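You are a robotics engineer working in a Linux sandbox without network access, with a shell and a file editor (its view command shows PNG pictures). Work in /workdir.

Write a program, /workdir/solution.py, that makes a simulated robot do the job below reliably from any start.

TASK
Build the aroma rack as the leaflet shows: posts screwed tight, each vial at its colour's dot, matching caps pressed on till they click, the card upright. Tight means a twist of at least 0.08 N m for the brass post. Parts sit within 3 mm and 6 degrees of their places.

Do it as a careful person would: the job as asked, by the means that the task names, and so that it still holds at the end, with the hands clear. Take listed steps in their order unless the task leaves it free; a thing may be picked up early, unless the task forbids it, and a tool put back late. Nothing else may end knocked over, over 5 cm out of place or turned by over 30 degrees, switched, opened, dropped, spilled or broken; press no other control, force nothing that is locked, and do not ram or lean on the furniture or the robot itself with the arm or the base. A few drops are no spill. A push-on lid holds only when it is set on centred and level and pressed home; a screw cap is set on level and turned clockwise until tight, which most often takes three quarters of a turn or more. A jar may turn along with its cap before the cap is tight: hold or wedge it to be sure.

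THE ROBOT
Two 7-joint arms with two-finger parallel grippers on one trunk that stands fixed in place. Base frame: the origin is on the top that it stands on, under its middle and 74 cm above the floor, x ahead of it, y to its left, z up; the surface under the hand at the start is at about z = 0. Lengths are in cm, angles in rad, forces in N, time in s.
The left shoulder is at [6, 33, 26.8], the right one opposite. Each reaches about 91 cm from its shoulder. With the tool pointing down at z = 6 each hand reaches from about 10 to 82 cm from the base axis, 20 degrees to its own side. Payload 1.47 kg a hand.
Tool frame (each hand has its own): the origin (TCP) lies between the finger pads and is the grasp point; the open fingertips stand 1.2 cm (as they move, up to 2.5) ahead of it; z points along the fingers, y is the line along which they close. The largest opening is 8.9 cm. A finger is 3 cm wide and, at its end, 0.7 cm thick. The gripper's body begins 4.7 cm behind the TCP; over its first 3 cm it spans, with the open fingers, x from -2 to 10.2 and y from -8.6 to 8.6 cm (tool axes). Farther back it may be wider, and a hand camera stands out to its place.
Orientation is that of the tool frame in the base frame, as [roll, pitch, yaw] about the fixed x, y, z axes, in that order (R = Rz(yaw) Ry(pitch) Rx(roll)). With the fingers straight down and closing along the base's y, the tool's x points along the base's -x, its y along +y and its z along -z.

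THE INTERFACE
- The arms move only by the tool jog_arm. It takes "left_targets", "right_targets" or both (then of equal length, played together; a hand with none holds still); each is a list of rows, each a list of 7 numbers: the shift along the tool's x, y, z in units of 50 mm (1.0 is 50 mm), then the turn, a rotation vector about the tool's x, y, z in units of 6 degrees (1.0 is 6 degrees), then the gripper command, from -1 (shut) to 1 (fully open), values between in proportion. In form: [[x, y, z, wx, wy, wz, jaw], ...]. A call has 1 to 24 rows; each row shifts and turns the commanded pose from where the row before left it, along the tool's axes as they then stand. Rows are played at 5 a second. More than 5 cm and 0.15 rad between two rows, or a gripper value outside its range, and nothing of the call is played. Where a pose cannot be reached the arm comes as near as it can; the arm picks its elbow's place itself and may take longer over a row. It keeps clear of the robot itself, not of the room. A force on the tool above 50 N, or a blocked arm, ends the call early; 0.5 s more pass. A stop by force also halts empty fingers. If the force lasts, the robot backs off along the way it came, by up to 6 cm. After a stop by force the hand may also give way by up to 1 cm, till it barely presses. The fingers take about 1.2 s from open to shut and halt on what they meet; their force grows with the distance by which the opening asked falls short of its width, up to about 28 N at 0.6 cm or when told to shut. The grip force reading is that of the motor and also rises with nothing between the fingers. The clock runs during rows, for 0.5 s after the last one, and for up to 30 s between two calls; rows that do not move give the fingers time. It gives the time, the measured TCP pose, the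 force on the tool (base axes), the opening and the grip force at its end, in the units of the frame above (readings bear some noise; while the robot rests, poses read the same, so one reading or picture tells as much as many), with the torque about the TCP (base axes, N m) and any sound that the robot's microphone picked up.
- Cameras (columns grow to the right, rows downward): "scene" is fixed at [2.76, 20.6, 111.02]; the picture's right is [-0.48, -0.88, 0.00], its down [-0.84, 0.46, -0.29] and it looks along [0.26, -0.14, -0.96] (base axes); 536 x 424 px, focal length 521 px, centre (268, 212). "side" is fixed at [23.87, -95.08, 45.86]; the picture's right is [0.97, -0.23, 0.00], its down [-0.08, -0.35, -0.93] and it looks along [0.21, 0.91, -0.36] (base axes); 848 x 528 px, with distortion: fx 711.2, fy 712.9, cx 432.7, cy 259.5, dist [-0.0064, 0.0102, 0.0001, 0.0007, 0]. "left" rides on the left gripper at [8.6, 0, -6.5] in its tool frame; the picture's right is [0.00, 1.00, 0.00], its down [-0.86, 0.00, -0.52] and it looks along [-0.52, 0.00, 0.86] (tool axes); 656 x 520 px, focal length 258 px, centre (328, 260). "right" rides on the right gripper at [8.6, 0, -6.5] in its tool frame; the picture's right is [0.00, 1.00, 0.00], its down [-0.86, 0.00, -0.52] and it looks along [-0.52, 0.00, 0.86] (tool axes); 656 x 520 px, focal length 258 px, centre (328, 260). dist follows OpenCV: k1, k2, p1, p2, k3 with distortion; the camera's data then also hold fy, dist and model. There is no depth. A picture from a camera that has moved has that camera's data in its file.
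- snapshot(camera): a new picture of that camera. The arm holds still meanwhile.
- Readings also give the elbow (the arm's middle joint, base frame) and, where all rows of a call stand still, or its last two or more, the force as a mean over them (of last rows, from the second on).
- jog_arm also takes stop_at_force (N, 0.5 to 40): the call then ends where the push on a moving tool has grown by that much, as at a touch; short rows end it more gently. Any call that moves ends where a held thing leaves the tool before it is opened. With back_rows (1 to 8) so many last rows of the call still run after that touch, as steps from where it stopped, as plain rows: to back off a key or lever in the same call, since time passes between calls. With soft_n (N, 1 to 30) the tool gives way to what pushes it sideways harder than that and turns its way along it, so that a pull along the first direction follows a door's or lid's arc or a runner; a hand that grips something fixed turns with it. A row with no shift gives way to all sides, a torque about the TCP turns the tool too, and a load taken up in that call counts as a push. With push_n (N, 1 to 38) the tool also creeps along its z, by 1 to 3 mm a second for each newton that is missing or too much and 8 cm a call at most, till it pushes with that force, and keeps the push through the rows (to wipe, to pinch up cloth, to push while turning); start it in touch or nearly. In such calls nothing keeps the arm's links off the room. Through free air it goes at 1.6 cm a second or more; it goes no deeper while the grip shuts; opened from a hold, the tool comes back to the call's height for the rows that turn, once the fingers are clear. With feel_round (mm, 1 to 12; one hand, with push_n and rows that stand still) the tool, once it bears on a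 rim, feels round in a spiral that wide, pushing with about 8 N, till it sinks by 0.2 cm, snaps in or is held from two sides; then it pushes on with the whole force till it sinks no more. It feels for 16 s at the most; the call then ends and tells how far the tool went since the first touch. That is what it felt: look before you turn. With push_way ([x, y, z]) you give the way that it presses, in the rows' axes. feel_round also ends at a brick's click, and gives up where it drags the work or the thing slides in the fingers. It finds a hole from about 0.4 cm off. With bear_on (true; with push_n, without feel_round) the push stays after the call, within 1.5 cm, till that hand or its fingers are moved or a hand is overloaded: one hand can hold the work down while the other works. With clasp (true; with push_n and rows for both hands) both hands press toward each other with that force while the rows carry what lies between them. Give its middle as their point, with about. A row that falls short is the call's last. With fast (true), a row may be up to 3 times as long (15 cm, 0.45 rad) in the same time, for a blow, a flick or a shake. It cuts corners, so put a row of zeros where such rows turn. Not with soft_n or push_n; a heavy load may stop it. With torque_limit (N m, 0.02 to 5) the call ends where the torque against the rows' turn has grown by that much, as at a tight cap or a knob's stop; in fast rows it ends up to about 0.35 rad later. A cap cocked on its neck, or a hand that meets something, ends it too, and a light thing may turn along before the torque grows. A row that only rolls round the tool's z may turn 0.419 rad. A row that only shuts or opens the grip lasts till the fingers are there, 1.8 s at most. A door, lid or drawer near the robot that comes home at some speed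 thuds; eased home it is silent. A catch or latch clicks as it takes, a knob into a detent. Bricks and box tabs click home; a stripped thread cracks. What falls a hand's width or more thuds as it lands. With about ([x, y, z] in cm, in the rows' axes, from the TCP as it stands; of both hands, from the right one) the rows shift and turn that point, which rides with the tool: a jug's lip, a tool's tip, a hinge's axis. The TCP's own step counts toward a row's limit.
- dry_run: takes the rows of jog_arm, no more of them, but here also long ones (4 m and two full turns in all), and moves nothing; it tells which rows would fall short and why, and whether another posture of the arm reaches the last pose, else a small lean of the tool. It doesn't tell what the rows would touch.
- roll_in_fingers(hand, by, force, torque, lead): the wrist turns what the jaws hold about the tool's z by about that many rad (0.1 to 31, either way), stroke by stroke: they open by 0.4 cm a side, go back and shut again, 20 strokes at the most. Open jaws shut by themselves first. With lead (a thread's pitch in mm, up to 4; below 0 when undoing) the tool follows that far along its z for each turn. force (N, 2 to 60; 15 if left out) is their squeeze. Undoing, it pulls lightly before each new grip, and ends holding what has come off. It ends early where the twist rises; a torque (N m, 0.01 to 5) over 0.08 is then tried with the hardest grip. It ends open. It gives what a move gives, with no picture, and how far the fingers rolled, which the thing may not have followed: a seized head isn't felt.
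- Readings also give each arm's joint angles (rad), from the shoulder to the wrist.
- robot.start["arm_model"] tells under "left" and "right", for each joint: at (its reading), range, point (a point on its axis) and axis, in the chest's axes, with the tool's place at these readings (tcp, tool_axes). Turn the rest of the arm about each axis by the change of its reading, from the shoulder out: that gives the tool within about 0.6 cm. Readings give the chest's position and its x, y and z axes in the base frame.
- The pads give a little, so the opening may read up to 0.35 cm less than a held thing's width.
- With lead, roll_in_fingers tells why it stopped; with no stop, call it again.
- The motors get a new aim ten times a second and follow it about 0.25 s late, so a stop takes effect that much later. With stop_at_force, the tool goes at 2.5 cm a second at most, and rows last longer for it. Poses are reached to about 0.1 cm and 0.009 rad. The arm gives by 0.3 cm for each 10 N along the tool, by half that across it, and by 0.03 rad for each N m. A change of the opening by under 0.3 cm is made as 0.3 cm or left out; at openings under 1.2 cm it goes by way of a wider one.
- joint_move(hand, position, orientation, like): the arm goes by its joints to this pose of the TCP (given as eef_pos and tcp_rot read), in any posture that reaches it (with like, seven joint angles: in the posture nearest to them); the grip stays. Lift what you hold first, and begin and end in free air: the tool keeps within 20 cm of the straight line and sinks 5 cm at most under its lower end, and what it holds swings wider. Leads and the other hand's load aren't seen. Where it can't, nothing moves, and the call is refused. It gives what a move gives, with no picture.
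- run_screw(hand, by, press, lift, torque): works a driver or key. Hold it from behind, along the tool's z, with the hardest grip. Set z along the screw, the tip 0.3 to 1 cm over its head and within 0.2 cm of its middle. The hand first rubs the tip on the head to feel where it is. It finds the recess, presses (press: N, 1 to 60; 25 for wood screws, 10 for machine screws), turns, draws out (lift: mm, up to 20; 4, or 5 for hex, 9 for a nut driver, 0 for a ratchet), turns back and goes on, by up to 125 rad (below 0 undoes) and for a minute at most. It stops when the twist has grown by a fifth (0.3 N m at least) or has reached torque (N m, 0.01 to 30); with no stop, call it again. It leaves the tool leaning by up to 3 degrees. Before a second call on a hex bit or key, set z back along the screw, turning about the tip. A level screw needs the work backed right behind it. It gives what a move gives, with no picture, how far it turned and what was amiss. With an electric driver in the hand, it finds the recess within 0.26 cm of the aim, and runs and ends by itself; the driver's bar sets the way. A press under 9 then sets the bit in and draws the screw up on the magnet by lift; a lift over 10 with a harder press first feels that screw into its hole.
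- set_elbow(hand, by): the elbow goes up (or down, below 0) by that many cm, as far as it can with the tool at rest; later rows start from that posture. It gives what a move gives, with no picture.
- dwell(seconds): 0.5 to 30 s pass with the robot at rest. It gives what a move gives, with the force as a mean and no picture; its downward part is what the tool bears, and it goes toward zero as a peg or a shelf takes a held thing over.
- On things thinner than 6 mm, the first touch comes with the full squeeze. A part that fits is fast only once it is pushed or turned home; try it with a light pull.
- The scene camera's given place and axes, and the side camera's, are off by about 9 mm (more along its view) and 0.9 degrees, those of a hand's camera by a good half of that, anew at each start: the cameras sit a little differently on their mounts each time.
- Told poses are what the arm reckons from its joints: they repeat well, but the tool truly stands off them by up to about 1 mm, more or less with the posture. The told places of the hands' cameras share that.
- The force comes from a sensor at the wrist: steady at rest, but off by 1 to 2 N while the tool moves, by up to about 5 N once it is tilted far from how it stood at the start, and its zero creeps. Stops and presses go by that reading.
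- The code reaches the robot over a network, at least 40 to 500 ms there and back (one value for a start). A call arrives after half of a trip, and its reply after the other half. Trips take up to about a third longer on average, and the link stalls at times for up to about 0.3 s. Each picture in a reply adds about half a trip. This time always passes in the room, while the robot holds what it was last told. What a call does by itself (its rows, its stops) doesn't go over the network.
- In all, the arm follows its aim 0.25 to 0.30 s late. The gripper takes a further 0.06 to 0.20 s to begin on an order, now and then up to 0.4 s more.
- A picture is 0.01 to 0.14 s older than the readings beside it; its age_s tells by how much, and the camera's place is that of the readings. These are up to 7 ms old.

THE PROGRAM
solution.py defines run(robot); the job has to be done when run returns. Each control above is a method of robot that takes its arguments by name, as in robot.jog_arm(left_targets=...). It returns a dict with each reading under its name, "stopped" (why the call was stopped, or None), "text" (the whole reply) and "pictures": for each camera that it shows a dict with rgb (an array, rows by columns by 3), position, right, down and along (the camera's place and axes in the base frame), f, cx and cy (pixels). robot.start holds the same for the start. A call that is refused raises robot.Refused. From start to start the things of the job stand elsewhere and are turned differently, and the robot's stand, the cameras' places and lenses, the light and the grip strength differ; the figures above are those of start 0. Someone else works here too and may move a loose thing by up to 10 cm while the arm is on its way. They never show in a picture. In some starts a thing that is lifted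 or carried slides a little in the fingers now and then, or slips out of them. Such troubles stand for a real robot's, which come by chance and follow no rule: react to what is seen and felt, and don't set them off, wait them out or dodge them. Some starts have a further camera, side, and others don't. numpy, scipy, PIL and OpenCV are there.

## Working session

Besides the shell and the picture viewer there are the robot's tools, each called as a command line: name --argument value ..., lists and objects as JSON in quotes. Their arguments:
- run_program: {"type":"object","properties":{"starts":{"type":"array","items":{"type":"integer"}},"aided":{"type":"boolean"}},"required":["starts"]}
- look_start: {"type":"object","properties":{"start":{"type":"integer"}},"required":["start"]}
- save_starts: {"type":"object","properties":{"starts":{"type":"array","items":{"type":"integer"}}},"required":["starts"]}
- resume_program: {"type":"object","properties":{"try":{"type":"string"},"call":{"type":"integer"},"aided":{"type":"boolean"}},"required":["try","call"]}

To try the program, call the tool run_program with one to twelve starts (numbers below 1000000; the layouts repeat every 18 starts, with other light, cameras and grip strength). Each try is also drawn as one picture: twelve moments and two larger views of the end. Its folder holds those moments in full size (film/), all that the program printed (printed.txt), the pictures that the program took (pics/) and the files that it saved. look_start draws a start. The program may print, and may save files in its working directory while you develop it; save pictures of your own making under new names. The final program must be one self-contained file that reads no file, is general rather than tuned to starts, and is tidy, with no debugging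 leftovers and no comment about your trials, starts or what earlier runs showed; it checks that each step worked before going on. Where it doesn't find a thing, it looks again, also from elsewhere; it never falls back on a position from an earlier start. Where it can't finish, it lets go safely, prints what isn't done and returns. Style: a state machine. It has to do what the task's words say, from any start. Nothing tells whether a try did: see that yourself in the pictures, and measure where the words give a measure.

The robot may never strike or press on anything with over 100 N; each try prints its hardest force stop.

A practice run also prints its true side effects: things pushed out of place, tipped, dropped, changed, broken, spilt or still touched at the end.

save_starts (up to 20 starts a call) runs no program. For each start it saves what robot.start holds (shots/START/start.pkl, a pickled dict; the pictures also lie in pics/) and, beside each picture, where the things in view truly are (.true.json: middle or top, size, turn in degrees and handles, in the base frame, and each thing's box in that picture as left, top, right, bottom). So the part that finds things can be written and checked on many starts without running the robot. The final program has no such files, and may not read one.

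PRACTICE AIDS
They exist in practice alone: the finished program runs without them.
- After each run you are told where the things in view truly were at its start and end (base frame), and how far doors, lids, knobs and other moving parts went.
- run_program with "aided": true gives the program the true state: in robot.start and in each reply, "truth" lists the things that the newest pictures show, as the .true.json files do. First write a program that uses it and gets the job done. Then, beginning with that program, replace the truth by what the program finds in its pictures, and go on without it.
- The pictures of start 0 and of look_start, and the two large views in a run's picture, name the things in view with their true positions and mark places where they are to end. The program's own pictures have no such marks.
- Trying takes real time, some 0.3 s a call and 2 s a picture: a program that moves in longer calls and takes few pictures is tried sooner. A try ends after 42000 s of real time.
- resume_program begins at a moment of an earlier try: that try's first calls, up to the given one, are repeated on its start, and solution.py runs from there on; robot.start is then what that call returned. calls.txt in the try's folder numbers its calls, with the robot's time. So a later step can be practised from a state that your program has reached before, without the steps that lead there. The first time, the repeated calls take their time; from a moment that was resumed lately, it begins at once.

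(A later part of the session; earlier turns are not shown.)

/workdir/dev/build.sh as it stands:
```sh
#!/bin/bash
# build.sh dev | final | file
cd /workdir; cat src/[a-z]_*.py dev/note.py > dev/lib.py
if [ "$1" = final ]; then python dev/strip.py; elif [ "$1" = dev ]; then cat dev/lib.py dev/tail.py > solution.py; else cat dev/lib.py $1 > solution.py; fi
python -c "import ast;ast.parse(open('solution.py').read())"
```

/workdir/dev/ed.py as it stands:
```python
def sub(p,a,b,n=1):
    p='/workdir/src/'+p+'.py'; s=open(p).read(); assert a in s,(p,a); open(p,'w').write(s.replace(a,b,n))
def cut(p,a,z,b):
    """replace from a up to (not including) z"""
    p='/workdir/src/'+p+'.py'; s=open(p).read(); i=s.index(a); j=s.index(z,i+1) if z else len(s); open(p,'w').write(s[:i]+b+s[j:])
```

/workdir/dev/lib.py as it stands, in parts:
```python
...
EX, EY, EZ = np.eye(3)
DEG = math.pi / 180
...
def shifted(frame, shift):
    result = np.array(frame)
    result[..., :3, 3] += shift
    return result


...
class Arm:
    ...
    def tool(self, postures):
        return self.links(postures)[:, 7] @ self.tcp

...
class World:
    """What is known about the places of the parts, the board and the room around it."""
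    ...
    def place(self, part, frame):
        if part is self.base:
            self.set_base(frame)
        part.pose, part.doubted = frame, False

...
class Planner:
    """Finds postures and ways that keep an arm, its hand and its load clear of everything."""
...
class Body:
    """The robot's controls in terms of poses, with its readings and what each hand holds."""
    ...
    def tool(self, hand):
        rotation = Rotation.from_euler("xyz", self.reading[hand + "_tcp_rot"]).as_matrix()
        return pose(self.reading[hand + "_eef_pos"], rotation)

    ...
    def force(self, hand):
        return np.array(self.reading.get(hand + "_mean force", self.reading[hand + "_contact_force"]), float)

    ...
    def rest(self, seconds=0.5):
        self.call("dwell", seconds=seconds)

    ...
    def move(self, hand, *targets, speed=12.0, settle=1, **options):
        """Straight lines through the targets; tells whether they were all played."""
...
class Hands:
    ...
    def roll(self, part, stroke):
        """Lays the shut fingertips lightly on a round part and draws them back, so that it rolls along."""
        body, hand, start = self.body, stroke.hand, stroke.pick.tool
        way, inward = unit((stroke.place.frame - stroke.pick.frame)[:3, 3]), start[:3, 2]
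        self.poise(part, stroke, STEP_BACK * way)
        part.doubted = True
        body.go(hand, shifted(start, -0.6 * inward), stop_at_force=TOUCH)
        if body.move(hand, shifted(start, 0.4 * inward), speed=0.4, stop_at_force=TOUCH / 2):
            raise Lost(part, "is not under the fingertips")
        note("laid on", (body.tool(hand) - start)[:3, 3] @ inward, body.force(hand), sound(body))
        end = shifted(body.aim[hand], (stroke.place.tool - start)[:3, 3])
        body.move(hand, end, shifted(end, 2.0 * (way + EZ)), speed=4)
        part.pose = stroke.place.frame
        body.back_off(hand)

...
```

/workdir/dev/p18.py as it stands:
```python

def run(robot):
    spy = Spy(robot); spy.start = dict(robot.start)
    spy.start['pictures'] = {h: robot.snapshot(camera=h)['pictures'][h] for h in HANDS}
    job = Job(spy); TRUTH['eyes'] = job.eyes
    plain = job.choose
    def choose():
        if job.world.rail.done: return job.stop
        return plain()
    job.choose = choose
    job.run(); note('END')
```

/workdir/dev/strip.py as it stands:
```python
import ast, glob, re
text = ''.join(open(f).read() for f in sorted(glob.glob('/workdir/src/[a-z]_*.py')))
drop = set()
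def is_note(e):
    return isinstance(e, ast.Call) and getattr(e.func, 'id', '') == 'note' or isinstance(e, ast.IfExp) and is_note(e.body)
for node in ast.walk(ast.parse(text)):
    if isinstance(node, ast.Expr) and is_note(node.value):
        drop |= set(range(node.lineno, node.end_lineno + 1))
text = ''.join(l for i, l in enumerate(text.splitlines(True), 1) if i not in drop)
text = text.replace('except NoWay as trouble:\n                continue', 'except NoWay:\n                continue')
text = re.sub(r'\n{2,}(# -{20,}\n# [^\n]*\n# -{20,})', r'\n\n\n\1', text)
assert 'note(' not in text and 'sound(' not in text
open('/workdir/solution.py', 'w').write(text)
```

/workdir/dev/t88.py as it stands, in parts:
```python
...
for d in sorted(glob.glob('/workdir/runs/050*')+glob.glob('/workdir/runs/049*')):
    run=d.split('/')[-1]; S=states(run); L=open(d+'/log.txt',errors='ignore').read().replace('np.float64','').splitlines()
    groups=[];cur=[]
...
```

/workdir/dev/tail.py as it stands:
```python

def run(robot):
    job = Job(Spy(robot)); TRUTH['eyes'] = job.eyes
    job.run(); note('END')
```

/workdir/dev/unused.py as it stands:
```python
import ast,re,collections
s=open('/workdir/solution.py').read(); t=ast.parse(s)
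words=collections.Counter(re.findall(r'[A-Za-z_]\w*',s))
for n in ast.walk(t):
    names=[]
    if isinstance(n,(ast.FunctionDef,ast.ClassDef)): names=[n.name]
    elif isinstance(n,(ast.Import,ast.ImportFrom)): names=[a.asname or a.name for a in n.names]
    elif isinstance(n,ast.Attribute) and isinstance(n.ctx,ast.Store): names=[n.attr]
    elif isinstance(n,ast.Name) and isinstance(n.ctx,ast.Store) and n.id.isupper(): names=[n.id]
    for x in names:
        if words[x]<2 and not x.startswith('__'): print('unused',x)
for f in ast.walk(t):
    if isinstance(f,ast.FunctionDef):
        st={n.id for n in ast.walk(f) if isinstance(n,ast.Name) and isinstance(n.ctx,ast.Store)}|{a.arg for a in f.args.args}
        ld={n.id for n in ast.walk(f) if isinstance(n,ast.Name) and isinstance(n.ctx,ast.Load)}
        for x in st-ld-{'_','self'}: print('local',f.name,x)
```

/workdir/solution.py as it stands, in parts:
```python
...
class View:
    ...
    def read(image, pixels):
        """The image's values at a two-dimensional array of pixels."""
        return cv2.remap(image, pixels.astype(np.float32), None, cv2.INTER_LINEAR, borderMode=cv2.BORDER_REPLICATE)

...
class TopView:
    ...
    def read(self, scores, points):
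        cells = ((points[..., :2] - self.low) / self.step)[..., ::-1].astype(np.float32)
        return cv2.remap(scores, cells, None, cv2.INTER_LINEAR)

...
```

```bash
cd /workdir; cp data/final_053.py solution.py; d=$(ls -d runs/057*); sed -e 's/np.float64//g; s/  */ /g' $d/log.txt | cut -c1-190 | head -70
```

```text
[19 636s p6] board 0.42 0.35 
[40 671s p12] board 0.58 0.38 
[98 754s p30] calibrated 0.79 12 [ 0.34 0.31 -1.1 -0.21 0.02 0.5 ] [-0.1 -0.08 1.68 0.01 -0.36 0.17] | err [ 0.01 0.1 -0.56] tilt 0 est 0.2
[98 754s p30] confirm base 0.79 [ 0. -0.01 -0. ] | err [ 0.02 0.09 -0.56] tilt 0 est 0.2
[98 754s p30] PLAN base [[ 0. -0. 1. ] [24.57 1.21 0.9 ]] left 2.67 0.00 0.67 10.62 
[104 794s p31] confirm base 0.85 [0.03 0.01 0. ] | err [ 0.04 0.1 -0.56] tilt 0 est 0.3
[107 801s p32] confirm base 0.80 [0. 0. 0.01] | err [ 0.04 0.11 -0.55] tilt 0 est 0.3
[109 805s p32] grip 7.81 28.10 [-0.41 0.34 0.37] 
[110 805s p33] in hand 0.80 [ 0.07 -0.06 0. ] [0.08 0.16 0.05] 7.81 | err [ 0.04 0.02 -0.54] tilt 0 est 0.3 true in hand [-0.97 0.02 0.34]
[113 809s p34] in hand 0.82 [ 0. -0. -0.01] [0.01 0.09 0.02] 7.81 | err [ 0.01 0.04 -0.51] tilt 0 est 0.5 true in hand [-0.96 0.01 0.33]
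[116 812s p35] in hand 0.82 [ 0. -0. 0.] [0.01 0.02 0.01] 7.81 | err [ 0.01 -0. -0.49] tilt 0 est 0.3 true in hand [-0.98 -0.01 0.34]
[118 819s p35] lowered (0.0, 0.0) [-0.05 -0.07 0.04] [ 0.1 1.1 -1.2] left joints allow a turn about the tool's z of: [2.443, -3.84] 
[121 822s p36] confirm base 0.82 [-0.14 0.07 0. ] | err [ 0.03 0.08 -0.6 ] tilt 0 est 0.0
[121 822s p36] PLAN post 1 seat right 0.54 0.00 0.27 6.00 
[127 835s p37] confirm post 1 0.01 [ 0.08 -0.05 -0. ] | err [-8.01 0.24 0.06] tilt 0 est 0.3
[127 835s p37] TROUBLE take the post 1 is not at its place 
[133 843s p39] confirm post 1 0.00 [-0.3 -0.06 0. ] | err [-8.38 0.23 0.06] tilt 0 est 0.3
[133 843s p39] detect post 1 0.87 [27.55 17.58 3.1 ] | err [0.05 0.07 0. ] tilt 0 est 0.2
[133 843s p39] REVISIT post 1 
[138 854s p40] confirm post 1 0.88 [-0.06 -0.08 -0. ] | err [-0.01 -0.01 0. ] tilt 0 est 0.2
[141 862s p41] confirm post 1 0.82 [-0.03 -0.03 0. ] | err [-0.04 -0.04 0. ] tilt 0 est 0.1
[142 874s p41] roll fingers rolled: 0.017 | strokes: 2 | stopped: the twist at the wrist rose to the torque asked for [-0.01 -0.01 -0.05] 
[146 880s p42] confirm base 0.78 [-0.03 0.02 0. ] | err [-0.02 0.02 -0.6 ] tilt 0 est 0.1
[146 880s p42] seated post 1 0.86 | err [0.01 0.02 0.02] tilt 0 est 0.1
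[153 891s p44] confirm post 2 0.86 [-0. 0. 0.01] | err [ 0.11 0.03 -0.01] tilt 90 est 90.7
[159 896s p46] confirm post 2 0.87 [-0. 0. 0.] | err [0.09 0.04 0.04] tilt 90 est 91.5
[159 896s p46] ROLL post 2 right 4.64 [ 67.11 -13.16 0.92] 
[169 916s p47] confirm post 2 0.79 [-0.13 0.1 -0.02] | err [0.04 0.14 0.04] tilt 90 est 91.1
[171 922s p47] laid on 0.16 [-0.2 -1. -0.4] right joints allow a turn about the tool's z of: [5.934, -1.222] 
[179 936s p49] confirm post 2 0.12 [-0.26 0.08 -0.01] | err [-1.19 0.24 0.05] tilt 90 est 90.4
[179 936s p49] detect post 2 0.85 [ 67.19 -13.09 0.83] | err [-0.01 0.11 -0.01] tilt 90 est 90.9
[185 941s p51] confirm post 2 0.86 [-0. 0. 0.] | err [-0.02 0.13 -0.08] tilt 90 est 91.8
[185 941s p51] ROLL post 2 right 1.61 [ 67.19 -13.07 0.81] 
[189 950s p52] confirm post 2 0.79 [ 0.05 -0.03 -0.01] | err [ 0.13 0.1 -0.07] tilt 90 est 91.4
[191 956s p52] laid on -0.02 [ 0.2 -1. -0.6] right joints allow a turn about the tool's z of: [5.934, -1.222] 
[199 970s p54] confirm post 2 0.29 [ 0.03 -0.01 0.01] | err [-0.73 0.07 -0.03] tilt 90 est 91.3
[199 970s p54] detect post 2 0.85 [ 67.2 -13.09 0.84] | err [-0. 0.11 -0.01] tilt 90 est 91.0
[205 975s p56] confirm post 2 0.87 [ 0. -0. -0.] | err [-0. 0.1 -0.07] tilt 90 est 92.1
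[205 975s p56] ROLL post 2 right 1.62 [ 67.21 -13.1 0.84] 
[209 985s p57] confirm post 2 0.78 [ 0.02 -0.01 -0.02] | err [ 0.13 0.09 -0.06] tilt 90 est 91.6
[211 991s p57] laid on -0.02 [ 0.3 -1.2 -0.6] right joints allow a turn about the tool's z of: [5.934, -1.222] 
[219 1004s p59] confirm post 2 0.37 [-0.01 0.01 -0. ] | err [-0.63 -0.05 -0.19] tilt 90 est 106.8
[219 1004s p59] detect post 2 0.86 [ 67.2 -13.11 0.84] | err [-0.01 0.09 -0.01] tilt 90 est 90.9
[225 1009s p61] confirm post 2 0.85 [ 0. -0. -0.] | err [-0.01 0.11 -0.08] tilt 90 est 92.4
[225 1009s p61] ROLL post 2 right 1.61 [ 67.19 -13.09 0.83] 
[229 1018s p62] confirm post 2 0.78 [ 0.04 -0.01 -0.02] | err [ 0.14 0.1 -0.08] tilt 90 est 91.8
[231 1025s p62] laid on -0.00 [-0.1 -0.9 -0.8] right joints allow a turn about the tool's z of: [5.934, -1.222] 
[239 1038s p64] confirm post 2 0.39 [ 0. 0. -0.] | err [-0.64 -0.11 -0.24] tilt 90 est 107.2
[239 1038s p64] detect post 2 0.85 [ 67.19 -13.13 0.89] | err [-0.01 0.07 0.03] tilt 90 est 91.3
[245 1044s p66] confirm post 2 0.85 [ 0. -0. -0.] | err [ 0.02 0.09 -0.06] tilt 90 est 92.4
[245 1044s p66] ROLL post 2 right 1.61 [ 67.22 -13.11 0.86] 
[249 1053s p67] confirm post 2 0.77 [ 0.01 -0. -0.02] | err [ 0.15 0.09 -0.06] tilt 90 est 91.9
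[251 1059s p67] laid on 0.03 [ 0.4 -1.1 -0.8] right joints allow a turn about the tool's z of: [5.934, -1.222] 
[259 1072s p69] confirm post 2 0.38 [-0.02 0. -0. ] | err [-0.61 -0.06 -0.23] tilt 90 est 107.1
[259 1072s p69] detect post 2 0.86 [ 67.21 -13.11 0.84] | err [ 0.01 0.09 -0.01] tilt 90 est 91.1
[265 1078s p71] confirm post 2 0.85 [ 0. -0. -0.] | err [ 0. 0.1 -0.06] tilt 90 est 91.6
[265 1078s p71] ROLL post 2 right 1.62 [ 67.21 -13.1 0.82] 
[269 1087s p72] confirm post 2 0.81 [ 0.03 -0.01 -0.01] | err [ 0.12 0.09 -0.05] tilt 90 est 91.2
[271 1093s p72] laid on -0.01 [ 0.1 -1.1 -0.8] right joints allow a turn about the tool's z of: [5.934, -1.222] 
[279 1106s p74] confirm post 2 0.30 [ 0.05 -0.01 0.01] | err [-0.7 0.05 -0.03] tilt 90 est 91.2
[279 1106s p74] detect post 2 0.84 [ 67.2 -13.12 0.84] | err [-0. 0.08 -0.01] tilt 90 est 91.0
[285 1112s p76] confirm post 2 0.86 [ 0. -0. -0.] | err [ 0.04 0.07 -0.08] tilt 90 est 92.0
[285 1112s p76] ROLL post 2 right 1.62 [ 67.24 -13.13 0.81] 
[289 1121s p77] confirm post 2 0.80 [ 0.04 0.01 -0.01] | err [ 0.18 0.08 -0.08] tilt 90 est 91.5
[291 1127s p77] laid on 0.01 [ 0. -1. -0.9] right joints allow a turn about the tool's z of: [5.934, -1.222] 
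[299 1140s p79] confirm post 2 0.29 [ 0.01 -0. 0.01] | err [-0.7 0.02 -0.03] tilt 90 est 91.5
[299 1140s p79] detect post 2 0.86 [ 66.92 -13.12 0.84] | err [ 0.01 0.08 -0. ] tilt 90 est 90.7
[305 1145s p81] confirm post 2 0.87 [ 0. -0. -0.] | err [0.01 0.1 0. ] tilt 90 est 91.6
[305 1145s p81] ROLL post 2 right 1.62 [ 66.91 -13.1 0.88] 
[309 1155s p82] confirm post 2 0.79 [-0.02 0. -0.02] | err [0.08 0.1 0.01] tilt 90 est 91.2
```

```bash
cd /workdir; grep -n "" runs/057_start518/calls.txt | sed -n '1,2p;465,478p'; cat > dev/p19.py <<'EOF'

def run(robot):
    w = World(); body = Body(robot, Planner(robot.start, w)); hand = 'right'; body.jaw[hand] = 0.0
    start = body.aim[hand]; inward = start[:3, 2]; way = -EX; lean = 23 * DEG
    slope = way * math.cos(lean) - EZ * math.sin(lean)
    print(start, slope @ inward)
    def show(tag):
        s = robot.snapshot(camera='right')
        print(tag, (body.tool(hand) - start)[:3, 3], body.force(hand), [(t['centre'], t['yaw']) for t in s.get('truth', []) if 'post' in t['name'] and t['centre'][0] > 35])
    show('start')
    body.move(hand, shifted(start, 0.15 * inward), speed=1); show('preload')
    for i in range(6):
        body.move(hand, shifted(body.aim[hand], 0.15 * (way + slope)), speed=1); show(i)
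    body.move(hand, shifted(body.aim[hand], 2 * EZ), speed=3); show('up'); body.rest(2); show('rest')
EOF
dev/build.sh dev/p19.py
```

```text
1:1 4.0 s joint_move
2:2 7.4 s joint_move
465:465 939.6 s joint_move
466:466 940.7 s jog_arm
467:467 940.8 s snapshot
468:468 944.1 s jog_arm
469:469 949.0 s joint_move
470:470 950.0 s jog_arm
471:471 950.1 s snapshot
472:472 953.6 s jog_arm
473:473 956.5 s jog_arm
474:474 958.8 s jog_arm
475:475 960.3 s jog_arm
476:476 965.2 s joint_move
477:477 967.5 s jog_arm
478:478 967.8 s snapshot
```

resume_program --try "057_start518" --call 473 --aided true

```text
start 518: the program ran to its end; ended at 972 s after 19 calls; force stops 0; side effects: none; picture: runs/058_start518/film.png
truly, at the start (base frame, cm): aroma rack base middle [19.3, 1.1, 2.6], turned -90.0 degrees; holed rail middle [34.1, 0.0, 1.4], turned 75.0 degrees; cherry vial middle [27.0, 26.1, 5.8], turned -90.0 degrees; lemon vial middle [24.0, 33.1, 5.8], turned -90.0 degrees; mint vial middle [34.0, 26.1, 5.8], turned -90.0 degrees; violet vial middle [17.0, 33.1, 5.8], turned -90.0 degrees; pepper vial middle [31.0, 33.1, 5.8], turned -90.0 degrees; key card middle [39.2, -26.9, 5.4], turned -90.0 degrees; brass post middle [11.3, 23.4, 1.1], turned -180.0 degrees; brass post middle [16.9, -23.2, 1.7], turned 51.0 degrees; red vial cap middle [22.2, -34.0, 1.8], turned 1.0 degrees; yellow vial cap middle [26.7, -21.5, 1.8], turned 62.0 degrees; green vial cap middle [35.6, -34.4, 1.8], turned -47.0 degrees; purple vial cap middle [35.0, -24.2, 1.8], turned -173.0 degrees; black vial cap middle [18.5, -29.2, 1.8], turned 46.0 degrees; aroma rack leaflet middle [57.4, -36.4, 13.3], turned -89.0 degrees
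truly, at the end (base frame, cm): aroma rack base middle [24.4, 1.2, 2.6], turned -100.0 degrees; holed rail middle [34.1, 0.0, 1.4], turned 75.0 degrees; cherry vial middle [27.0, 26.1, 5.8], turned -90.0 degrees; lemon vial middle [24.0, 33.1, 5.8], turned -90.0 degrees; mint vial middle [34.0, 26.1, 5.8], turned -90.0 degrees; violet vial middle [17.0, 33.1, 5.8], turned -90.0 degrees; pepper vial middle [31.0, 33.1, 5.8], turned -90.0 degrees; key card middle [39.2, -26.9, 5.4], turned -90.0 degrees; brass post middle [27.5, 17.5, 5.9], turned 159.0 degrees; brass post middle [66.6, -10.5, 0.8], turned -180.0 degrees; red vial cap middle [22.2, -34.0, 1.8], turned 1.0 degrees; yellow vial cap middle [26.7, -21.5, 1.8], turned 62.0 degrees; green vial cap middle [35.6, -34.4, 1.8], turned -47.0 degrees; purple vial cap middle [35.0, -24.2, 1.8], turned -173.0 degrees; black vial cap middle [18.5, -29.2, 1.8], turned 46.0 degrees; aroma rack leaflet middle [57.4, -36.4, 13.3], turned -89.0 degrees
[[ -0.89   0.17   0.42  65.33]
 [  0.     0.93  -0.37 -10.02]
 [ -0.45  -0.33  -0.83   3.47]
 [  0.     0.     0.     1.  ]] -0.06307244512669545
start [0. 0. 0.] [ 0.2 -1.  -0.6] [([67.2, -10.4, 0.8], -180.0)]
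preload [ 0.06 -0.07 -0.02] [-0.4 -0.1  0.7] [([67.2, -10.5, 0.8], -180.0)]
0 [-0.28 -0.08 -0.08] [-0.3 -0.1  1.8] [([67.1, -10.5, 0.8], -180.0)]
1 [-0.57 -0.1  -0.16] [ 0.1 -0.4  1.6] [([66.9, -10.5, 0.8], -180.0)]
2 [-0.79 -0.1  -0.2 ] [ 0.2 -0.9  0.6] [([66.8, -10.5, 0.8], -180.0)]
3 [-1.11 -0.09 -0.29] [-0.2 -1.1  0.1] [([66.6, -10.5, 0.8], -180.0)]
4 [-1.43  0.05 -0.45] [ 0.2 -0.8 -1. ] [([66.6, -10.5, 0.8], -180.0)]
5 [-1.66  0.   -0.42] [ 0.4 -0.7 -1.2] [([66.6, -10.5, 0.8], -180.0)]
up [-1.64 -0.05  1.51] [ 0.5 -1.1 -1.2] [([66.6, -10.5, 0.8], -180.0)]
rest [-1.63 -0.04  1.51] [ 0.35 -1.1  -1.26] [([66.6, -10.5, 0.8], -180.0)]
```

```bash
cd /workdir; cp data/final_053.py solution.py; ls runs/058*/pics
```

```text
528_right.json
528_right.png
530_right.json
530_right.png
532_right.json
532_right.png
534_right.json
534_right.png
536_right.json
536_right.png
538_right.json
538_right.png
540_right.json
540_right.png
542_right.json
542_right.png
544_right.json
544_right.png
546_right.json
546_right.png
```

```bash
cd /workdir/dev; cat > _e.py <<'EOF'
from ed import *
sub('j_hands','''        end = shifted(body.aim[hand], (stroke.place.tool - start)[:3, 3])
        body.move(hand, end, shifted(end, 2.0 * (way + EZ)), speed=4)
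''','''        pressed = shifted(body.aim[hand], 0.3 * inward)
        end = shifted(pressed, (stroke.place.tool - start)[:3, 3])
        body.move(hand, pressed, pressed, end, shifted(end, 2.0 * (way + EZ)), speed=5)
''')
EOF
python _e.py; cd ..; sed -i 's/        if job.world.rail.done: return job.stop/        job.world.base.done = True\n        if all(p.done for p in job.world.posts): return job.stop/' dev/p18.py; dev/build.sh dev/p18.py
```

```text
(no output)
```

resume_program --try "053_start518" --call 280 --aided true

```text
start 518: the program ran to its end; ended at 1217 s after 291 calls; force stops 0; side effects: none; picture: runs/059_start518/film.png
truly, at the start (base frame, cm): aroma rack base middle [19.3, 1.1, 2.6], turned -90.0 degrees; holed rail middle [34.1, 0.0, 1.4], turned 75.0 degrees; cherry vial middle [27.0, 26.1, 5.8], turned -90.0 degrees; lemon vial middle [24.0, 33.1, 5.8], turned -90.0 degrees; mint vial middle [34.0, 26.1, 5.8], turned -90.0 degrees; violet vial middle [17.0, 33.1, 5.8], turned -90.0 degrees; pepper vial middle [31.0, 33.1, 5.8], turned -90.0 degrees; key card middle [39.2, -26.9, 5.4], turned -90.0 degrees; brass post middle [11.3, 23.4, 1.1], turned -180.0 degrees; brass post middle [16.9, -23.2, 1.7], turned 51.0 degrees; red vial cap middle [22.2, -34.0, 1.8], turned 1.0 degrees; yellow vial cap middle [26.7, -21.5, 1.8], turned 62.0 degrees; green vial cap middle [35.6, -34.4, 1.8], turned -47.0 degrees; purple vial cap middle [35.0, -24.2, 1.8], turned -173.0 degrees; black vial cap middle [18.5, -29.2, 1.8], turned 46.0 degrees; aroma rack leaflet middle [57.4, -36.4, 13.3], turned -89.0 degrees
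truly, at the end (base frame, cm): aroma rack base middle [19.3, 1.1, 2.6], turned -90.0 degrees; holed rail middle [34.1, 0.0, 1.4], turned 75.0 degrees; cherry vial middle [27.0, 26.1, 5.8], turned -90.0 degrees; lemon vial middle [24.0, 33.1, 5.8], turned -90.0 degrees; mint vial middle [34.0, 26.1, 5.8], turned -90.0 degrees; violet vial middle [17.0, 33.1, 5.8], turned -90.0 degrees; pepper vial middle [31.0, 33.1, 5.8], turned -90.0 degrees; key card middle [39.2, -26.8, 5.4], turned -90.0 degrees; brass post middle [19.5, 17.7, 5.9], turned 169.0 degrees; brass post middle [19.7, -7.5, 5.9], turned 121.0 degrees; red vial cap middle [22.2, -34.0, 1.8], turned 1.0 degrees; yellow vial cap middle [26.7, -21.5, 1.8], turned 62.0 degrees; green vial cap middle [35.6, -34.4, 1.8], turned -47.0 degrees; purple vial cap middle [35.0, -24.2, 1.8], turned -173.0 degrees; black vial cap middle [18.5, -29.2, 1.8], turned 46.0 degrees
Not done (None): rail, red vial, yellow vial, green vial, purple vial, black vial, red cap, yellow cap, green cap, purple cap, black cap, card.
```

```bash
cd /workdir; cp data/final_053.py solution.py; d=$(ls -d runs/059*); sed -e 's/np.float64//g; s/  */ /g; s/right joints allow.*//; s/left joints allow.*//' $d/log.txt | grep -v "confirm post 2 0.[78]" | cut -c1-150 | sed -n '9,70p'
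```

```text
[113 805s p34] confirm post 1 0.76 [ 0.02 -0.04 0. ] | err [0.03 0.08 0.06] tilt 0 est 0.3
[114 818s p34] roll fingers rolled: 0.017 | strokes: 2 | stopped: the twist at the wrist rose to the torque asked for [ 0.02 -0.06 0.01] 
[118 822s p35] confirm base 0.85 [ 0.03 -0.03 -0. ] | err [ 0.02 0.13 -0.56] tilt 0 est 0.2
[118 822s p35] seated post 1 0.88 | err [0.05 0.13 0.05] tilt 0 est 0.2
[131 838s p39] ROLL post 2 right 1.60 [ 67.07 -13.08 0.88] 
[137 855s p40] laid on 0.09 [ 0.1 -0.7 -0.5] 
[151 872s p44] ROLL post 2 right 1.59 [ 66.29 -13.09 0.87] 
[157 889s p45] laid on 0.06 [-0.3 -0.7 -0.3] 
[171 907s p49] ROLL post 2 right 1.58 [ 65.41 -13.09 0.88] 
[177 924s p50] laid on 0.07 [ 0.2 -0.9 -0.2] 
[185 938s p52] confirm post 2 0.35 [-0.01 0.01 -0. ] | err [-0.34 0.11 -0.03] tilt 90 est 87.8
[185 938s p52] detect post 2 0.79 [ 63.83 -13.12 0.91] | err [0.03 0.08 0.01] tilt 90 est 92.1
[191 943s p54] ROLL post 2 right 1.60 [ 63.84 -13.13 0.88] 
[197 959s p55] laid on 0.02 [ 0.3 -0.9 -1. ] 
[205 974s p57] confirm post 2 0.40 [-0. -0. 0.] | err [-0.63 0.09 -0.02] tilt 90 est 93.7
[211 980s p59] confirm post 2 0.41 [-0. -0. 0.01] | err [-0.6 0.1 -0.04] tilt 90 est 91.7
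[211 980s p59] ROLL post 2 right 1.61 [ 61.1 -13.19 0.84] 
[215 993s p60] confirm post 2 0.56 [ 0.14 0.02 -0. ] | err [-0.41 0.13 -0.04] tilt 90 est 91.7
[217 1000s p60] laid on 0.26 [ 0.3 -1.2 -0.6] 
[226 1016s p62] confirm post 2 0.22 [ 0. -0. -0.01] | err [-1.1 0.12 -0.04] tilt 90 est 89.6
[226 1016s p62] detect post 2 0.80 [ 59.5 -13.16 0.83] | err [-0.01 0.14 0.01] tilt 90 est 90.3
[234 1024s p64] confirm post 2 0.63 [-0. -0. 0.01] | err [0. 0.13 0.01] tilt 90 est 90.5
[234 1024s p64] PLAN post 2 [[ 0. -0. 1. ] [41.55 -6.72 0.9 ]] left 6.19 1.10 4.52 6.00 
[247 1057s p66] grip 1.60 28.10 [ 0.31 0.16 -0.09] 
[248 1057s p67] in hand 0.63 [ 0.01 -0.05 -0. ] [0.04 0.03 0.02] 1.60 | err [ 0.08 -0.06 0.08] tilt 90 est 90.4 true in hand [ 0.64 -0.05 2.47]
[251 1060s p68] in hand 0.68 [ 0. -0. 0.] [0. 0.02 0. ] 1.60 | err [ 0.03 -0.03 0.08] tilt 90 est 90.4 true in hand [0.63 0. 2.47]
[255 1066s p69] in hand 0.70 [ 0.02 -0. -0. ] [ 0. 0.08 -0.01] 1.60 | err [ 0.05 -0. 0.02] tilt 1 est 0.3 true in hand [ 0.67 -0.06 2.46]
[257 1070s p69] lowered (0.0, 0.0) [-0.08 -0. 0.06] [0.3 1.2 0.6] 
[260 1074s p70] PLAN post 2 seat right 0.56 0.00 0.27 6.00 
[269 1090s p72] grip 1.60 27.50 [ 0.1 -0.67 -1.25] 
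[270 1090s p73] in hand 0.64 [ 0.01 -0.05 0. ] [ 0.03 -0.01 0. ] 1.60 | err [-0.08 0.06 0.04] tilt 0 est 0.2 true in hand [0.07 0.04 1.39]
[273 1093s p74] in hand 0.71 [-0. -0. 0.] [ 0.01 -0. 0. ] 1.60 | err [-0.07 0.09 0.02] tilt 0 est 0.3 true in hand [0.07 0.04 1.36]
[276 1097s p75] in hand 0.74 [ 0. -0. -0.] [0.01 0.04 0. ] 1.60 | err [ 0.01 -0.01 -0.04] tilt 0 est 0.4 true in hand [ 0.02 -0. 1.36]
[276 1097s p75] confirm base 0.82 [ 0.05 -0.01 -0. ] | err [ 0.01 0.1 -0.56] tilt 0 est 0.2
[278 1100s p76] in hand 0.71 [ 0. -0. -0.] [0.01 0.02 0. ] 1.60 | err [0. 0. 0.04] tilt 0 est 0.4 true in hand [ 0.02 -0. 1.4 ]
[278 1100s p76] confirm base 0.79 [-0.01 0. 0. ] | err [ 0. 0.1 -0.56] tilt 0 est 0.2
[280 1103s p76] lowered (0.0, 0.0) [-0.01 -0.01 0.72] [-0.3 -1.3 -1.3] 
[281 1108s p76] coax ['push_n', 'soft_n'] 0.36 [ 0.1 -0.7 5.1] 
[282 1171s p76] roll fingers rolled: 19.722 | strokes: 7 [-0.02 0.01 -0.23] 
[283 1205s p76] roll fingers rolled: 4.939 | strokes: 4 | stopped: the twist at the wrist rose to the torque asked for [ 0.05 -0.04 -0.29] 
[287 1213s p77] confirm base 0.82 [ 0.1 -0.02 -0. ] | err [-0. 0.08 -0.56] tilt 0 est 0.2
[287 1213s p77] seated post 2 0.75 | err [-0.02 0.08 0.03] tilt 0 est 0.2
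[289 1217s p77] END 
```

```bash
cd /workdir && ls -la && cmp solution.py data/final_053.py && echo same; ls data | tail -20; wc -l src/*.py
```

```text
total 184
drwxr-xr-x  10 agent agent   4096 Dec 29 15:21 .
drwxr-xr-x  22 root  root    4096 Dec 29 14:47 ..
drwxr-xr-x   5 agent agent   4096 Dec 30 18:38 data
drwxr-xr-x   3 agent agent   4096 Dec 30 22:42 dev
drwxr-xr-x   2 agent agent   4096 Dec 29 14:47 pics
drwxr-xr-x 194 agent agent   4096 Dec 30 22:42 runs
drwxr-xr-x  38 agent agent   4096 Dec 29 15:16 shots
-rw-r--r--   1 agent agent 145129 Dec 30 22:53 solution.py
drwxr-xr-x   2 agent agent   4096 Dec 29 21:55 src
drwxr-xr-x   3 agent agent   4096 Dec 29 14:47 start0
drwxr-xr-x   2 agent agent   4096 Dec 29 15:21 v
same
5.world
6.cal
6.pkl
6.world
7.cal
7.pkl
7.world
8.cal
8.pkl
8.world
9.cal
9.pkl
9.world
colours.pkl
final_045.py
final_047.py
final_053.py
src_030
src_044
src_047
   132 src/a_head.py
   128 src/b_arm.py
   253 src/c_world.py
   181 src/d_plan.py
   141 src/e_body.py
   253 src/f_see.py
   500 src/g_find.py
   234 src/h_eyes.py
   385 src/i_grip.py
   255 src/j_hands.py
   172 src/k_fit.py
   241 src/z_job.py
  2875 total
```

```bash
cd /workdir && dev/build.sh final && cp solution.py data/final_060.py && diff data/final_053.py data/final_060.py; python dev/unused.py; awk 'length>120' solution.py; grep -nE 'note\(|sound\(|truth|open\(|pickle|imwrite' solution.py; python -c "import ast;ast.parse(open('solution.py').read())"; cp data/final_053.py solution.py
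```

```text
496a497,504
>     def around_board(self, solids):
>         """The solids placed around the board, or around all its likely places while it is unseen."""
>         boards = [flat_pose(29, y, 0) for y in (self.least_y, 9)] if self.board is None else [self.board]
>         return [solid.moved(board) for board in boards for solid in solids]
> 
>     def walls(self):
>         return self.around_board([box((200, 20, 200), 0, 72), box((20, 300, 200), 49)])
> 
498c506
<         """Walls, sill and leaflet around the board, or around all its likely places while unseen."""
---
>         """The walls, the sill, the leaflet and its prop."""
501,504c509
<         solids = [box((200, 20, 200), 0, 72), box((20, 300, 200), 49), box((12, 150, 6), 39, -49, 30),
<                   leaflet, box((16, 44, 12), 32, -38.5)]
<         boards = [flat_pose(29, y, 0) for y in (self.least_y, 9)] if self.board is None else [self.board]
<         return [solid.moved(board) for board in boards for solid in solids]
---
>         return self.walls() + self.around_board([box((12, 150, 6), 39, -49, 30), leaflet, box((16, 44, 12), 32, -38.5)])
1928c1933,1934
< DETOUR = 2.5
---
> SHUT = Grip(0.0, None, 0.0, 0.0)
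> DETOUR, STEP_BACK, ROLL_RISE = 2.5, 3.0, 6.0
2028c2034,2037
<         """Free places, as (cost, pose), to lay a round part or the card down on; none is like one that it has had."""
---
>         """Free places, as (cost, pose), to lay a round part or the card down on; none is like one that it has had.
> 
>         A round part is best laid across the board, so that it cannot roll off one of the long edges.
>         """
2035c2044,2045
<         places = [(cost + len(earlier), lying_pose(frame[:3, 3] + WIDTHS[part.kind] / 2 * EZ, yaw) @ middle)
---
>         places = [(cost + len(earlier) + 0.8 * abs(math.sin(yaw)) * (part.kind in PAINTED),
>                    lying_pose(frame[:3, 3] + WIDTHS[part.kind] / 2 * EZ, yaw) @ middle)
2155c2165
<                     best = Carry(strain[index], hand, Grip(0.0, None, 0.0, 0.0), *ways)
---
>                     best = Carry(strain[index], hand, SHUT, *ways)
2157a2168,2199
>     def roll(self, part):
>         """A stroke of the shut fingertips over a round part by a wall that rolls it out; None if there is none.
> 
>         The hand reaches no farther than is known to be free, so its margins are checked a step back from the wall.
>         """
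>         if part.kind not in PAINTED or not is_lying(part.pose):
>             return None
>         radius, middle = WIDTHS[part.kind] / 2, apply(part.pose, SHAPES[part.kind][0].frame[:3, 3])
>         across = unit(np.cross(EZ, part.pose[:3, 2]))
>         gaps = clearance(self.world.walls(), np.array([[(*middle + step * across, 0)] for step in (-1, 1)]), 12)
>         if abs(gaps[1] - gaps[0]) < 1.0:
>             return None
>         way, free, carries = across * np.sign(gaps[1] - gaps[0]), max(radius, gaps.mean() - 1.3), []
>         for lean, swing, sense in itertools.product(np.radians((23, 27)), np.radians(symmetric(0, 11, 22)), (1, -1)):
>             slope = way * math.cos(lean) - EZ * math.sin(lean)
>             normal = np.cross(slope, np.cross(EZ, way))
>             reach = min(2.7, (free + radius * math.sin(lean) - 0.2) / math.cos(lean))
>             tips = middle + (radius + 0.6 * abs(swing)) * normal + (PAD_HALF - reach) * slope
>             rotation = turn(swing * slope) @ np.column_stack([sense * slope, np.cross(sense * slope, normal), -normal])
>             start = pose(tips - reach_of_tips(0.0) * rotation[:, 2], rotation)
>             end, spheres = shifted(start, 0.85 * reach * (way + slope)), place_spheres(start, hand_spheres(0.0))
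>             line = shifted([shifted(start, ROLL_RISE * EZ), start, end], STEP_BACK * way)
>             if (((middle - spheres[:, :3]) @ way + spheres[:, 3]).max() > free
>                     or np.min(self.planner.hand_gaps(line, 0.0, [part])) < 0.05):
>                 continue
>             for hand in HANDS:
>                 (posture,), (cost,) = self.planner.postures(hand, line[None], 0.0)
>                 ways = [Way(0.0, shifted(part.pose, moved * way), tool, ROLL_RISE, posture)
>                         for moved, tool in ((0, start), (reach, end))]
>                 carries.append(Carry(cost + 2 * abs(swing) + 0.5 * self.failures[part, hand], hand, SHUT, *ways))
>         return min((carry for carry in carries if carry.cost < np.inf), key=lambda carry: carry.cost, default=None)
> 
2354a2397,2420
>     def poise(self, part, stroke, aside=0.0):
>         """Brings the shut fingertips over the start of a stroke and looks whether the part is still there."""
>         body, hand, way = self.body, stroke.hand, stroke.pick
>         self.part, self.carry, self.hand = part, stroke, hand
>         body.reach(hand, shifted(way.tool, way.rise * EZ + aside), way.posture, 0.0)
>         if not self.eyes.confirm(part, [self.eyes.snap(hand)], SURE / 2) or gap(part.pose, way.frame)[0] > 0.6:
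>             raise Lost(part, "is not at its place")
>         body.retreat[hand] = body.aim[hand]
> 
>     def roll(self, part, stroke):
>         """Lays the shut fingertips lightly on a round part and draws them back, so that it rolls along."""
>         body, hand, start = self.body, stroke.hand, stroke.pick.tool
>         way, inward = unit((stroke.place.frame - stroke.pick.frame)[:3, 3]), start[:3, 2]
>         self.poise(part, stroke, STEP_BACK * way)
>         part.doubted = True
>         body.go(hand, shifted(start, -0.6 * inward), stop_at_force=TOUCH)
>         if body.move(hand, shifted(start, 0.4 * inward), speed=0.4, stop_at_force=TOUCH / 2):
>             raise Lost(part, "is not under the fingertips")
>         pressed = shifted(body.aim[hand], 0.3 * inward)
>         end = shifted(pressed, (stroke.place.tool - start)[:3, 3])
>         body.move(hand, pressed, pressed, end, shifted(end, 2.0 * (way + EZ)), speed=5)
>         part.pose = stroke.place.frame
>         body.back_off(hand)
> 
2361,2365c2427
<         self.part, self.carry, self.hand = part, stroke, hand
<         body.reach(hand, shifted(way.tool, way.rise * EZ), way.posture, 0.0)
<         if not self.eyes.confirm(part, [self.eyes.snap(hand)], SURE / 2) or gap(part.pose, way.frame)[0] > 0.6:
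<             raise Lost(part, "is not at its place")
<         body.retreat[hand] = body.aim[hand]
---
>         self.poise(part, stroke)
2642c2704
<                 return self.push if self.hemmed_in.count(part) > 1 else self.choose
---
>                 return self.roll if self.hemmed_in.count(part) > 1 else self.choose
2644a2707,2714
>     def roll(self):
>         """Rolls a round part away from a wall; what does not lie by one is pushed instead."""
>         self.carry = self.hands.grips.roll(self.part)
>         if self.carry is None:
>             return self.push
>         self.hands.roll(self.part, self.carry)
>         return self.choose
> 
2719c2789
<         if self.failed in (self.take, self.revisit, self.push):
---
>         if self.failed in (self.take, self.revisit, self.roll, self.push):
```

```bash
cd /workdir && cat src/z_job.py
```

```text
# ---------------------------------------------------------------------------------------------
# The job as a state machine
# ---------------------------------------------------------------------------------------------

TRIES_PER_PART, RECOVERIES, RIGHTINGS = 30, 40, 4


class Job:
    """Each state is a method that gives the next one; a trouble in any of them leads to recover."""

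    def __init__(self, robot):
        self.world = World()
        self.body = Body(robot, Planner(robot.start, self.world))
        self.eyes = Eyes(self.body)
        self.hands = Hands(self.body, self.eyes)
        self.fitter = Fitter(self.hands)
        self.part = self.seat = self.carry = self.trouble = self.failed = None
        self.tries, self.hemmed_in = Counter(), []

    def run(self):
        state = self.survey
        while state is not None:
            try:
                state = state()
            except Trouble as trouble:
                note("TROUBLE", state.__name__, trouble)
                self.trouble, self.failed = trouble, state
                state = self.stop if isinstance(trouble, Hopeless) else self.recover

    def survey(self):
        """Finds the board and the base, calibrates the cameras on the base, then finds all parts."""
        world, eyes = self.world, self.eyes
        world.board, views = None, eyes.survey("right")
        world.board = guess = find_board(views) if views else None
        views += eyes.survey("left")
        world.board = find_board(views) if views else None
        if world.board is None:
            raise Trouble("the work board is not to be seen")
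        if guess is None or gap(guess, world.board)[0] > 3:
            views += eyes.survey("left")
        world.place(world.base, find_base(views, world, TopView()))
        if world.base.pose is None:
            raise Trouble("the base is not to be seen")
        eyes.calibrate(views)
        world.board = fit(OUTLINES["board"], world.board, views, doubt_of(0.5, 1e-3, 1e-4, 0.01), WIDE)
        world.dots = dot_colours(world.base.pose, views)
        if world.dots is None:
            raise Trouble("the dots on the base cannot be read")
        for parts in ([world.rail], [world.card], world.vials, world.caps, world.posts):
            eyes.detect(parts, views, fallen=parts is world.posts)
        return self.choose

    def choose(self):
        """Goes on with the first part in the leaflet's order that is not in its place.

        A post across the board's edge would roll away at the least nudge, so it is made safe first.
        """
        world = self.world
        todo = [part for part in world.parts if not part.done]
        unsure = [part for part in world.parts if part.seat is None and (part.pose is None or part.doubted)]
        if not todo and not unsure:
            return self.inspect
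        perched = [part for part in todo if part not in unsure + self.hemmed_in and world.is_perched(part)]
        alike = perched or [part for part in todo if part.kind == todo[0].kind]
        self.part = unsure[0] if unsure else min(alike, key=self.hemmed_in.count)
        self.tries[self.part] += 1
        if self.tries[self.part] > TRIES_PER_PART:
            raise Hopeless(f"the {self.part.name} could not be fitted")
        return self.locate if unsure else self.plan

    def locate(self):
        part = self.part
        if part.pose is None or not self.eyes.study(part):
            self.eyes.seek(part)
        part.doubted = False
        return self.choose

    def plan(self):
        part, grips = self.part, self.hands.grips
        if is_fallen(part) and not self.eyes.study(part):
            return self.choose
        if part is self.world.base:
            self.seat, self.carry = None, grips.base_carry()
            if self.carry is None:
                part.done = True
                return self.choose
        elif self.world.seat_under(part) is not None:
            self.seat = self.world.seat_under(part)
            self.carry = grips.carry(part, [(0.0, part.pose)], SEAT_GRIPS[part.kind])
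            if self.carry is None:
                raise Hopeless(f"the {part.name} cannot be reached in its seat")
            return self.revisit
        else:
            self.seat, self.carry = grips.next_carry(part, self.world.free_seats(part))
            if self.carry is None:
                self.hemmed_in.append(part)
                return self.roll if self.hemmed_in.count(part) > 1 else self.choose
        note("PLAN", part.name, "seat" if self.seat is not None else self.carry.place.frame[:3, 2:].T, self.carry.hand,
             self.carry.cost, self.carry.grip.cost, self.carry.pick.cost, self.carry.pick.rise)
        return self.take

    def roll(self):
        """Rolls a round part away from a wall; what does not lie by one is pushed instead."""
        self.carry = self.hands.grips.roll(self.part)
        if self.carry is None:
            return self.push
        note("ROLL", self.part.name, self.carry.hand, self.carry.cost, self.part.pose[:3, 3])
        self.hands.roll(self.part, self.carry)
        return self.choose

    def push(self):
        """Slides a part that the fingers cannot get around into the open."""
        self.carry = self.hands.grips.push(self.part)
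        if self.carry is None:
            raise Hopeless(f"the {self.part.name} cannot be gripped")
        note("PUSH", self.part.name, self.carry.hand, self.carry.cost, (self.carry.place.frame - self.part.pose)[:3, 3])
        self.hands.push(self.part, self.carry)
        self.hands.grips.shun(self.part, self.carry, self.carry.pick)
        return self.choose

    def take(self):
        self.hands.approach(self.part, self.carry)
        self.hands.lift()
        return self.set_down if self.seat is None else self.insert

    def revisit(self):
        """Goes back to a part that stands in its seat but is not yet as it should be."""
        note("REVISIT", self.part.name)
        self.hands.approach(self.part, self.carry)
        return self.fastening()

    def fastening(self):
        states = {"post": self.screw, "cap": self.press, "card": self.steady}
        return self.let_go if self.hands.is_by_edges else states.get(self.part.kind, self.let_go)

    def set_down(self):
        self.hands.set_down(self.carry.place, self.carry.place.frame)
        self.hands.grips.moved_from[self.part].append(self.carry.pick.frame)
        self.part.done = self.part is self.world.base
        return self.choose

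    def insert(self):
        self.fitter.insert(self.seat)
        return self.fastening()

    def screw(self):
        if not self.fitter.screw(self.seat):
            raise Lost(self.part, "does not get tight")
        return self.verify

    def press(self):
        if not self.fitter.press():
            raise Lost(self.part, "does not click")
        return self.verify

    def steady(self):
        self.fitter.steady(self.seat)
        return self.verify

    def let_go(self):
        self.hands.release(self.world.base.pose @ self.seat)
        return self.verify

    def verify(self):
        """Looks whether the part has stayed in its seat, now that the fingers are off it."""
        part, hand = self.part, self.hands.hand
        self.body.back_off(hand)
        views = [self.eyes.snap(hand)]
        self.fitter.sight(self.seat, views[0])
        if not self.fitter.is_seated(part, self.seat, views):
            raise Lost(part, "has not stayed in its seat")
        leans = part.kind == "card" and abs(self.fitter.lean(self.seat, views)) > 2 * UPRIGHT
        if leans and self.tries["righting"] < RIGHTINGS:
            self.tries["righting"] += 1
            raise Lost(part, "leans in its slot")
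        part.seat, part.done = self.seat, True
        self.world.set_base(self.world.base.pose)
        return self.choose

    def recover(self):
        """Gets the hand out of the way, with a held part put back where it came from."""
        if self.world.dots is None:
            self.tries["survey"] += 1
            return self.survey if self.tries["survey"] < 3 else self.stop
        if isinstance(self.trouble, Lost):
            self.trouble.part.doubted = True
        if self.failed in (self.take, self.revisit, self.roll, self.push):
            self.hands.grips.shun(self.part, self.carry, self.carry.pick)
        elif self.failed in (self.set_down, self.insert) and self.hands.is_holding:
            self.hands.grips.shun(self.part, self.carry, self.carry.place)
            self.world.base.doubted |= self.failed == self.insert
        self.tries["recover"] += 1
        if self.tries["recover"] > RECOVERIES:
            return self.stop
        if self.hands.is_holding:
            return self.put_aside if self.failed == self.put_back else self.put_back
        self.hands.withdraw()
        return self.choose

    def put_back(self):
        self.hands.put_back()
        return self.choose

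    def put_aside(self):
        self.hands.put_aside()
        self.hands.withdraw()
        return self.choose

    def inspect(self):
        """Looks the finished rack over from both sides."""
        world, eyes, views = self.world, self.eyes, []
        for x in (-10, 6):
            views += eyes.look_at(apply(world.base.pose, (x, 0, 9)), views, world.parts, distances=(19, 24))
        if not views or not eyes.confirm(world.base, views, SURE / 2):
            raise Lost(world.base, "is not at its place")
        loose = [part for part in [world.rail, *world.caps, world.card]
                 if eyes.in_view(part, views) > 0.45 and not self.fitter.is_seated(part, part.seat, views)]
        for part in loose:
            part.unseat()
        if loose:
            raise Lost(loose[0], "is no longer in its seat")
        return self.stop

    def stop(self):
        """Lets go of what is held, takes the hands clear and tells what is not done."""
        hands = self.hands
        steps = [lambda: hands.is_holding and hands.put_back(), lambda: hands.is_holding and hands.put_aside(),
                 hands.withdraw, lambda: self.body.park("left"), lambda: self.body.park("right")]
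        for step in steps:
            try:
                step()
            except Trouble as trouble:
                print(f"While stopping: {trouble}.")
        missing = [part.name for part in self.world.parts if not part.done]
        print(f"Not done ({self.trouble}): {', '.join(missing)}." if missing else "The aroma rack is built.")


def run(robot):
    Job(robot).run()
```

```bash
cd /workdir && ls runs | grep -E 'start(506|509|512|514|516|517|519|521|536|529)$'; cp data/final_060.py solution.py && cp -r src data/src_060 && md5sum solution.py
```

```text
c77860eb8540d5c07ed78d50ffd4941f  solution.py
```

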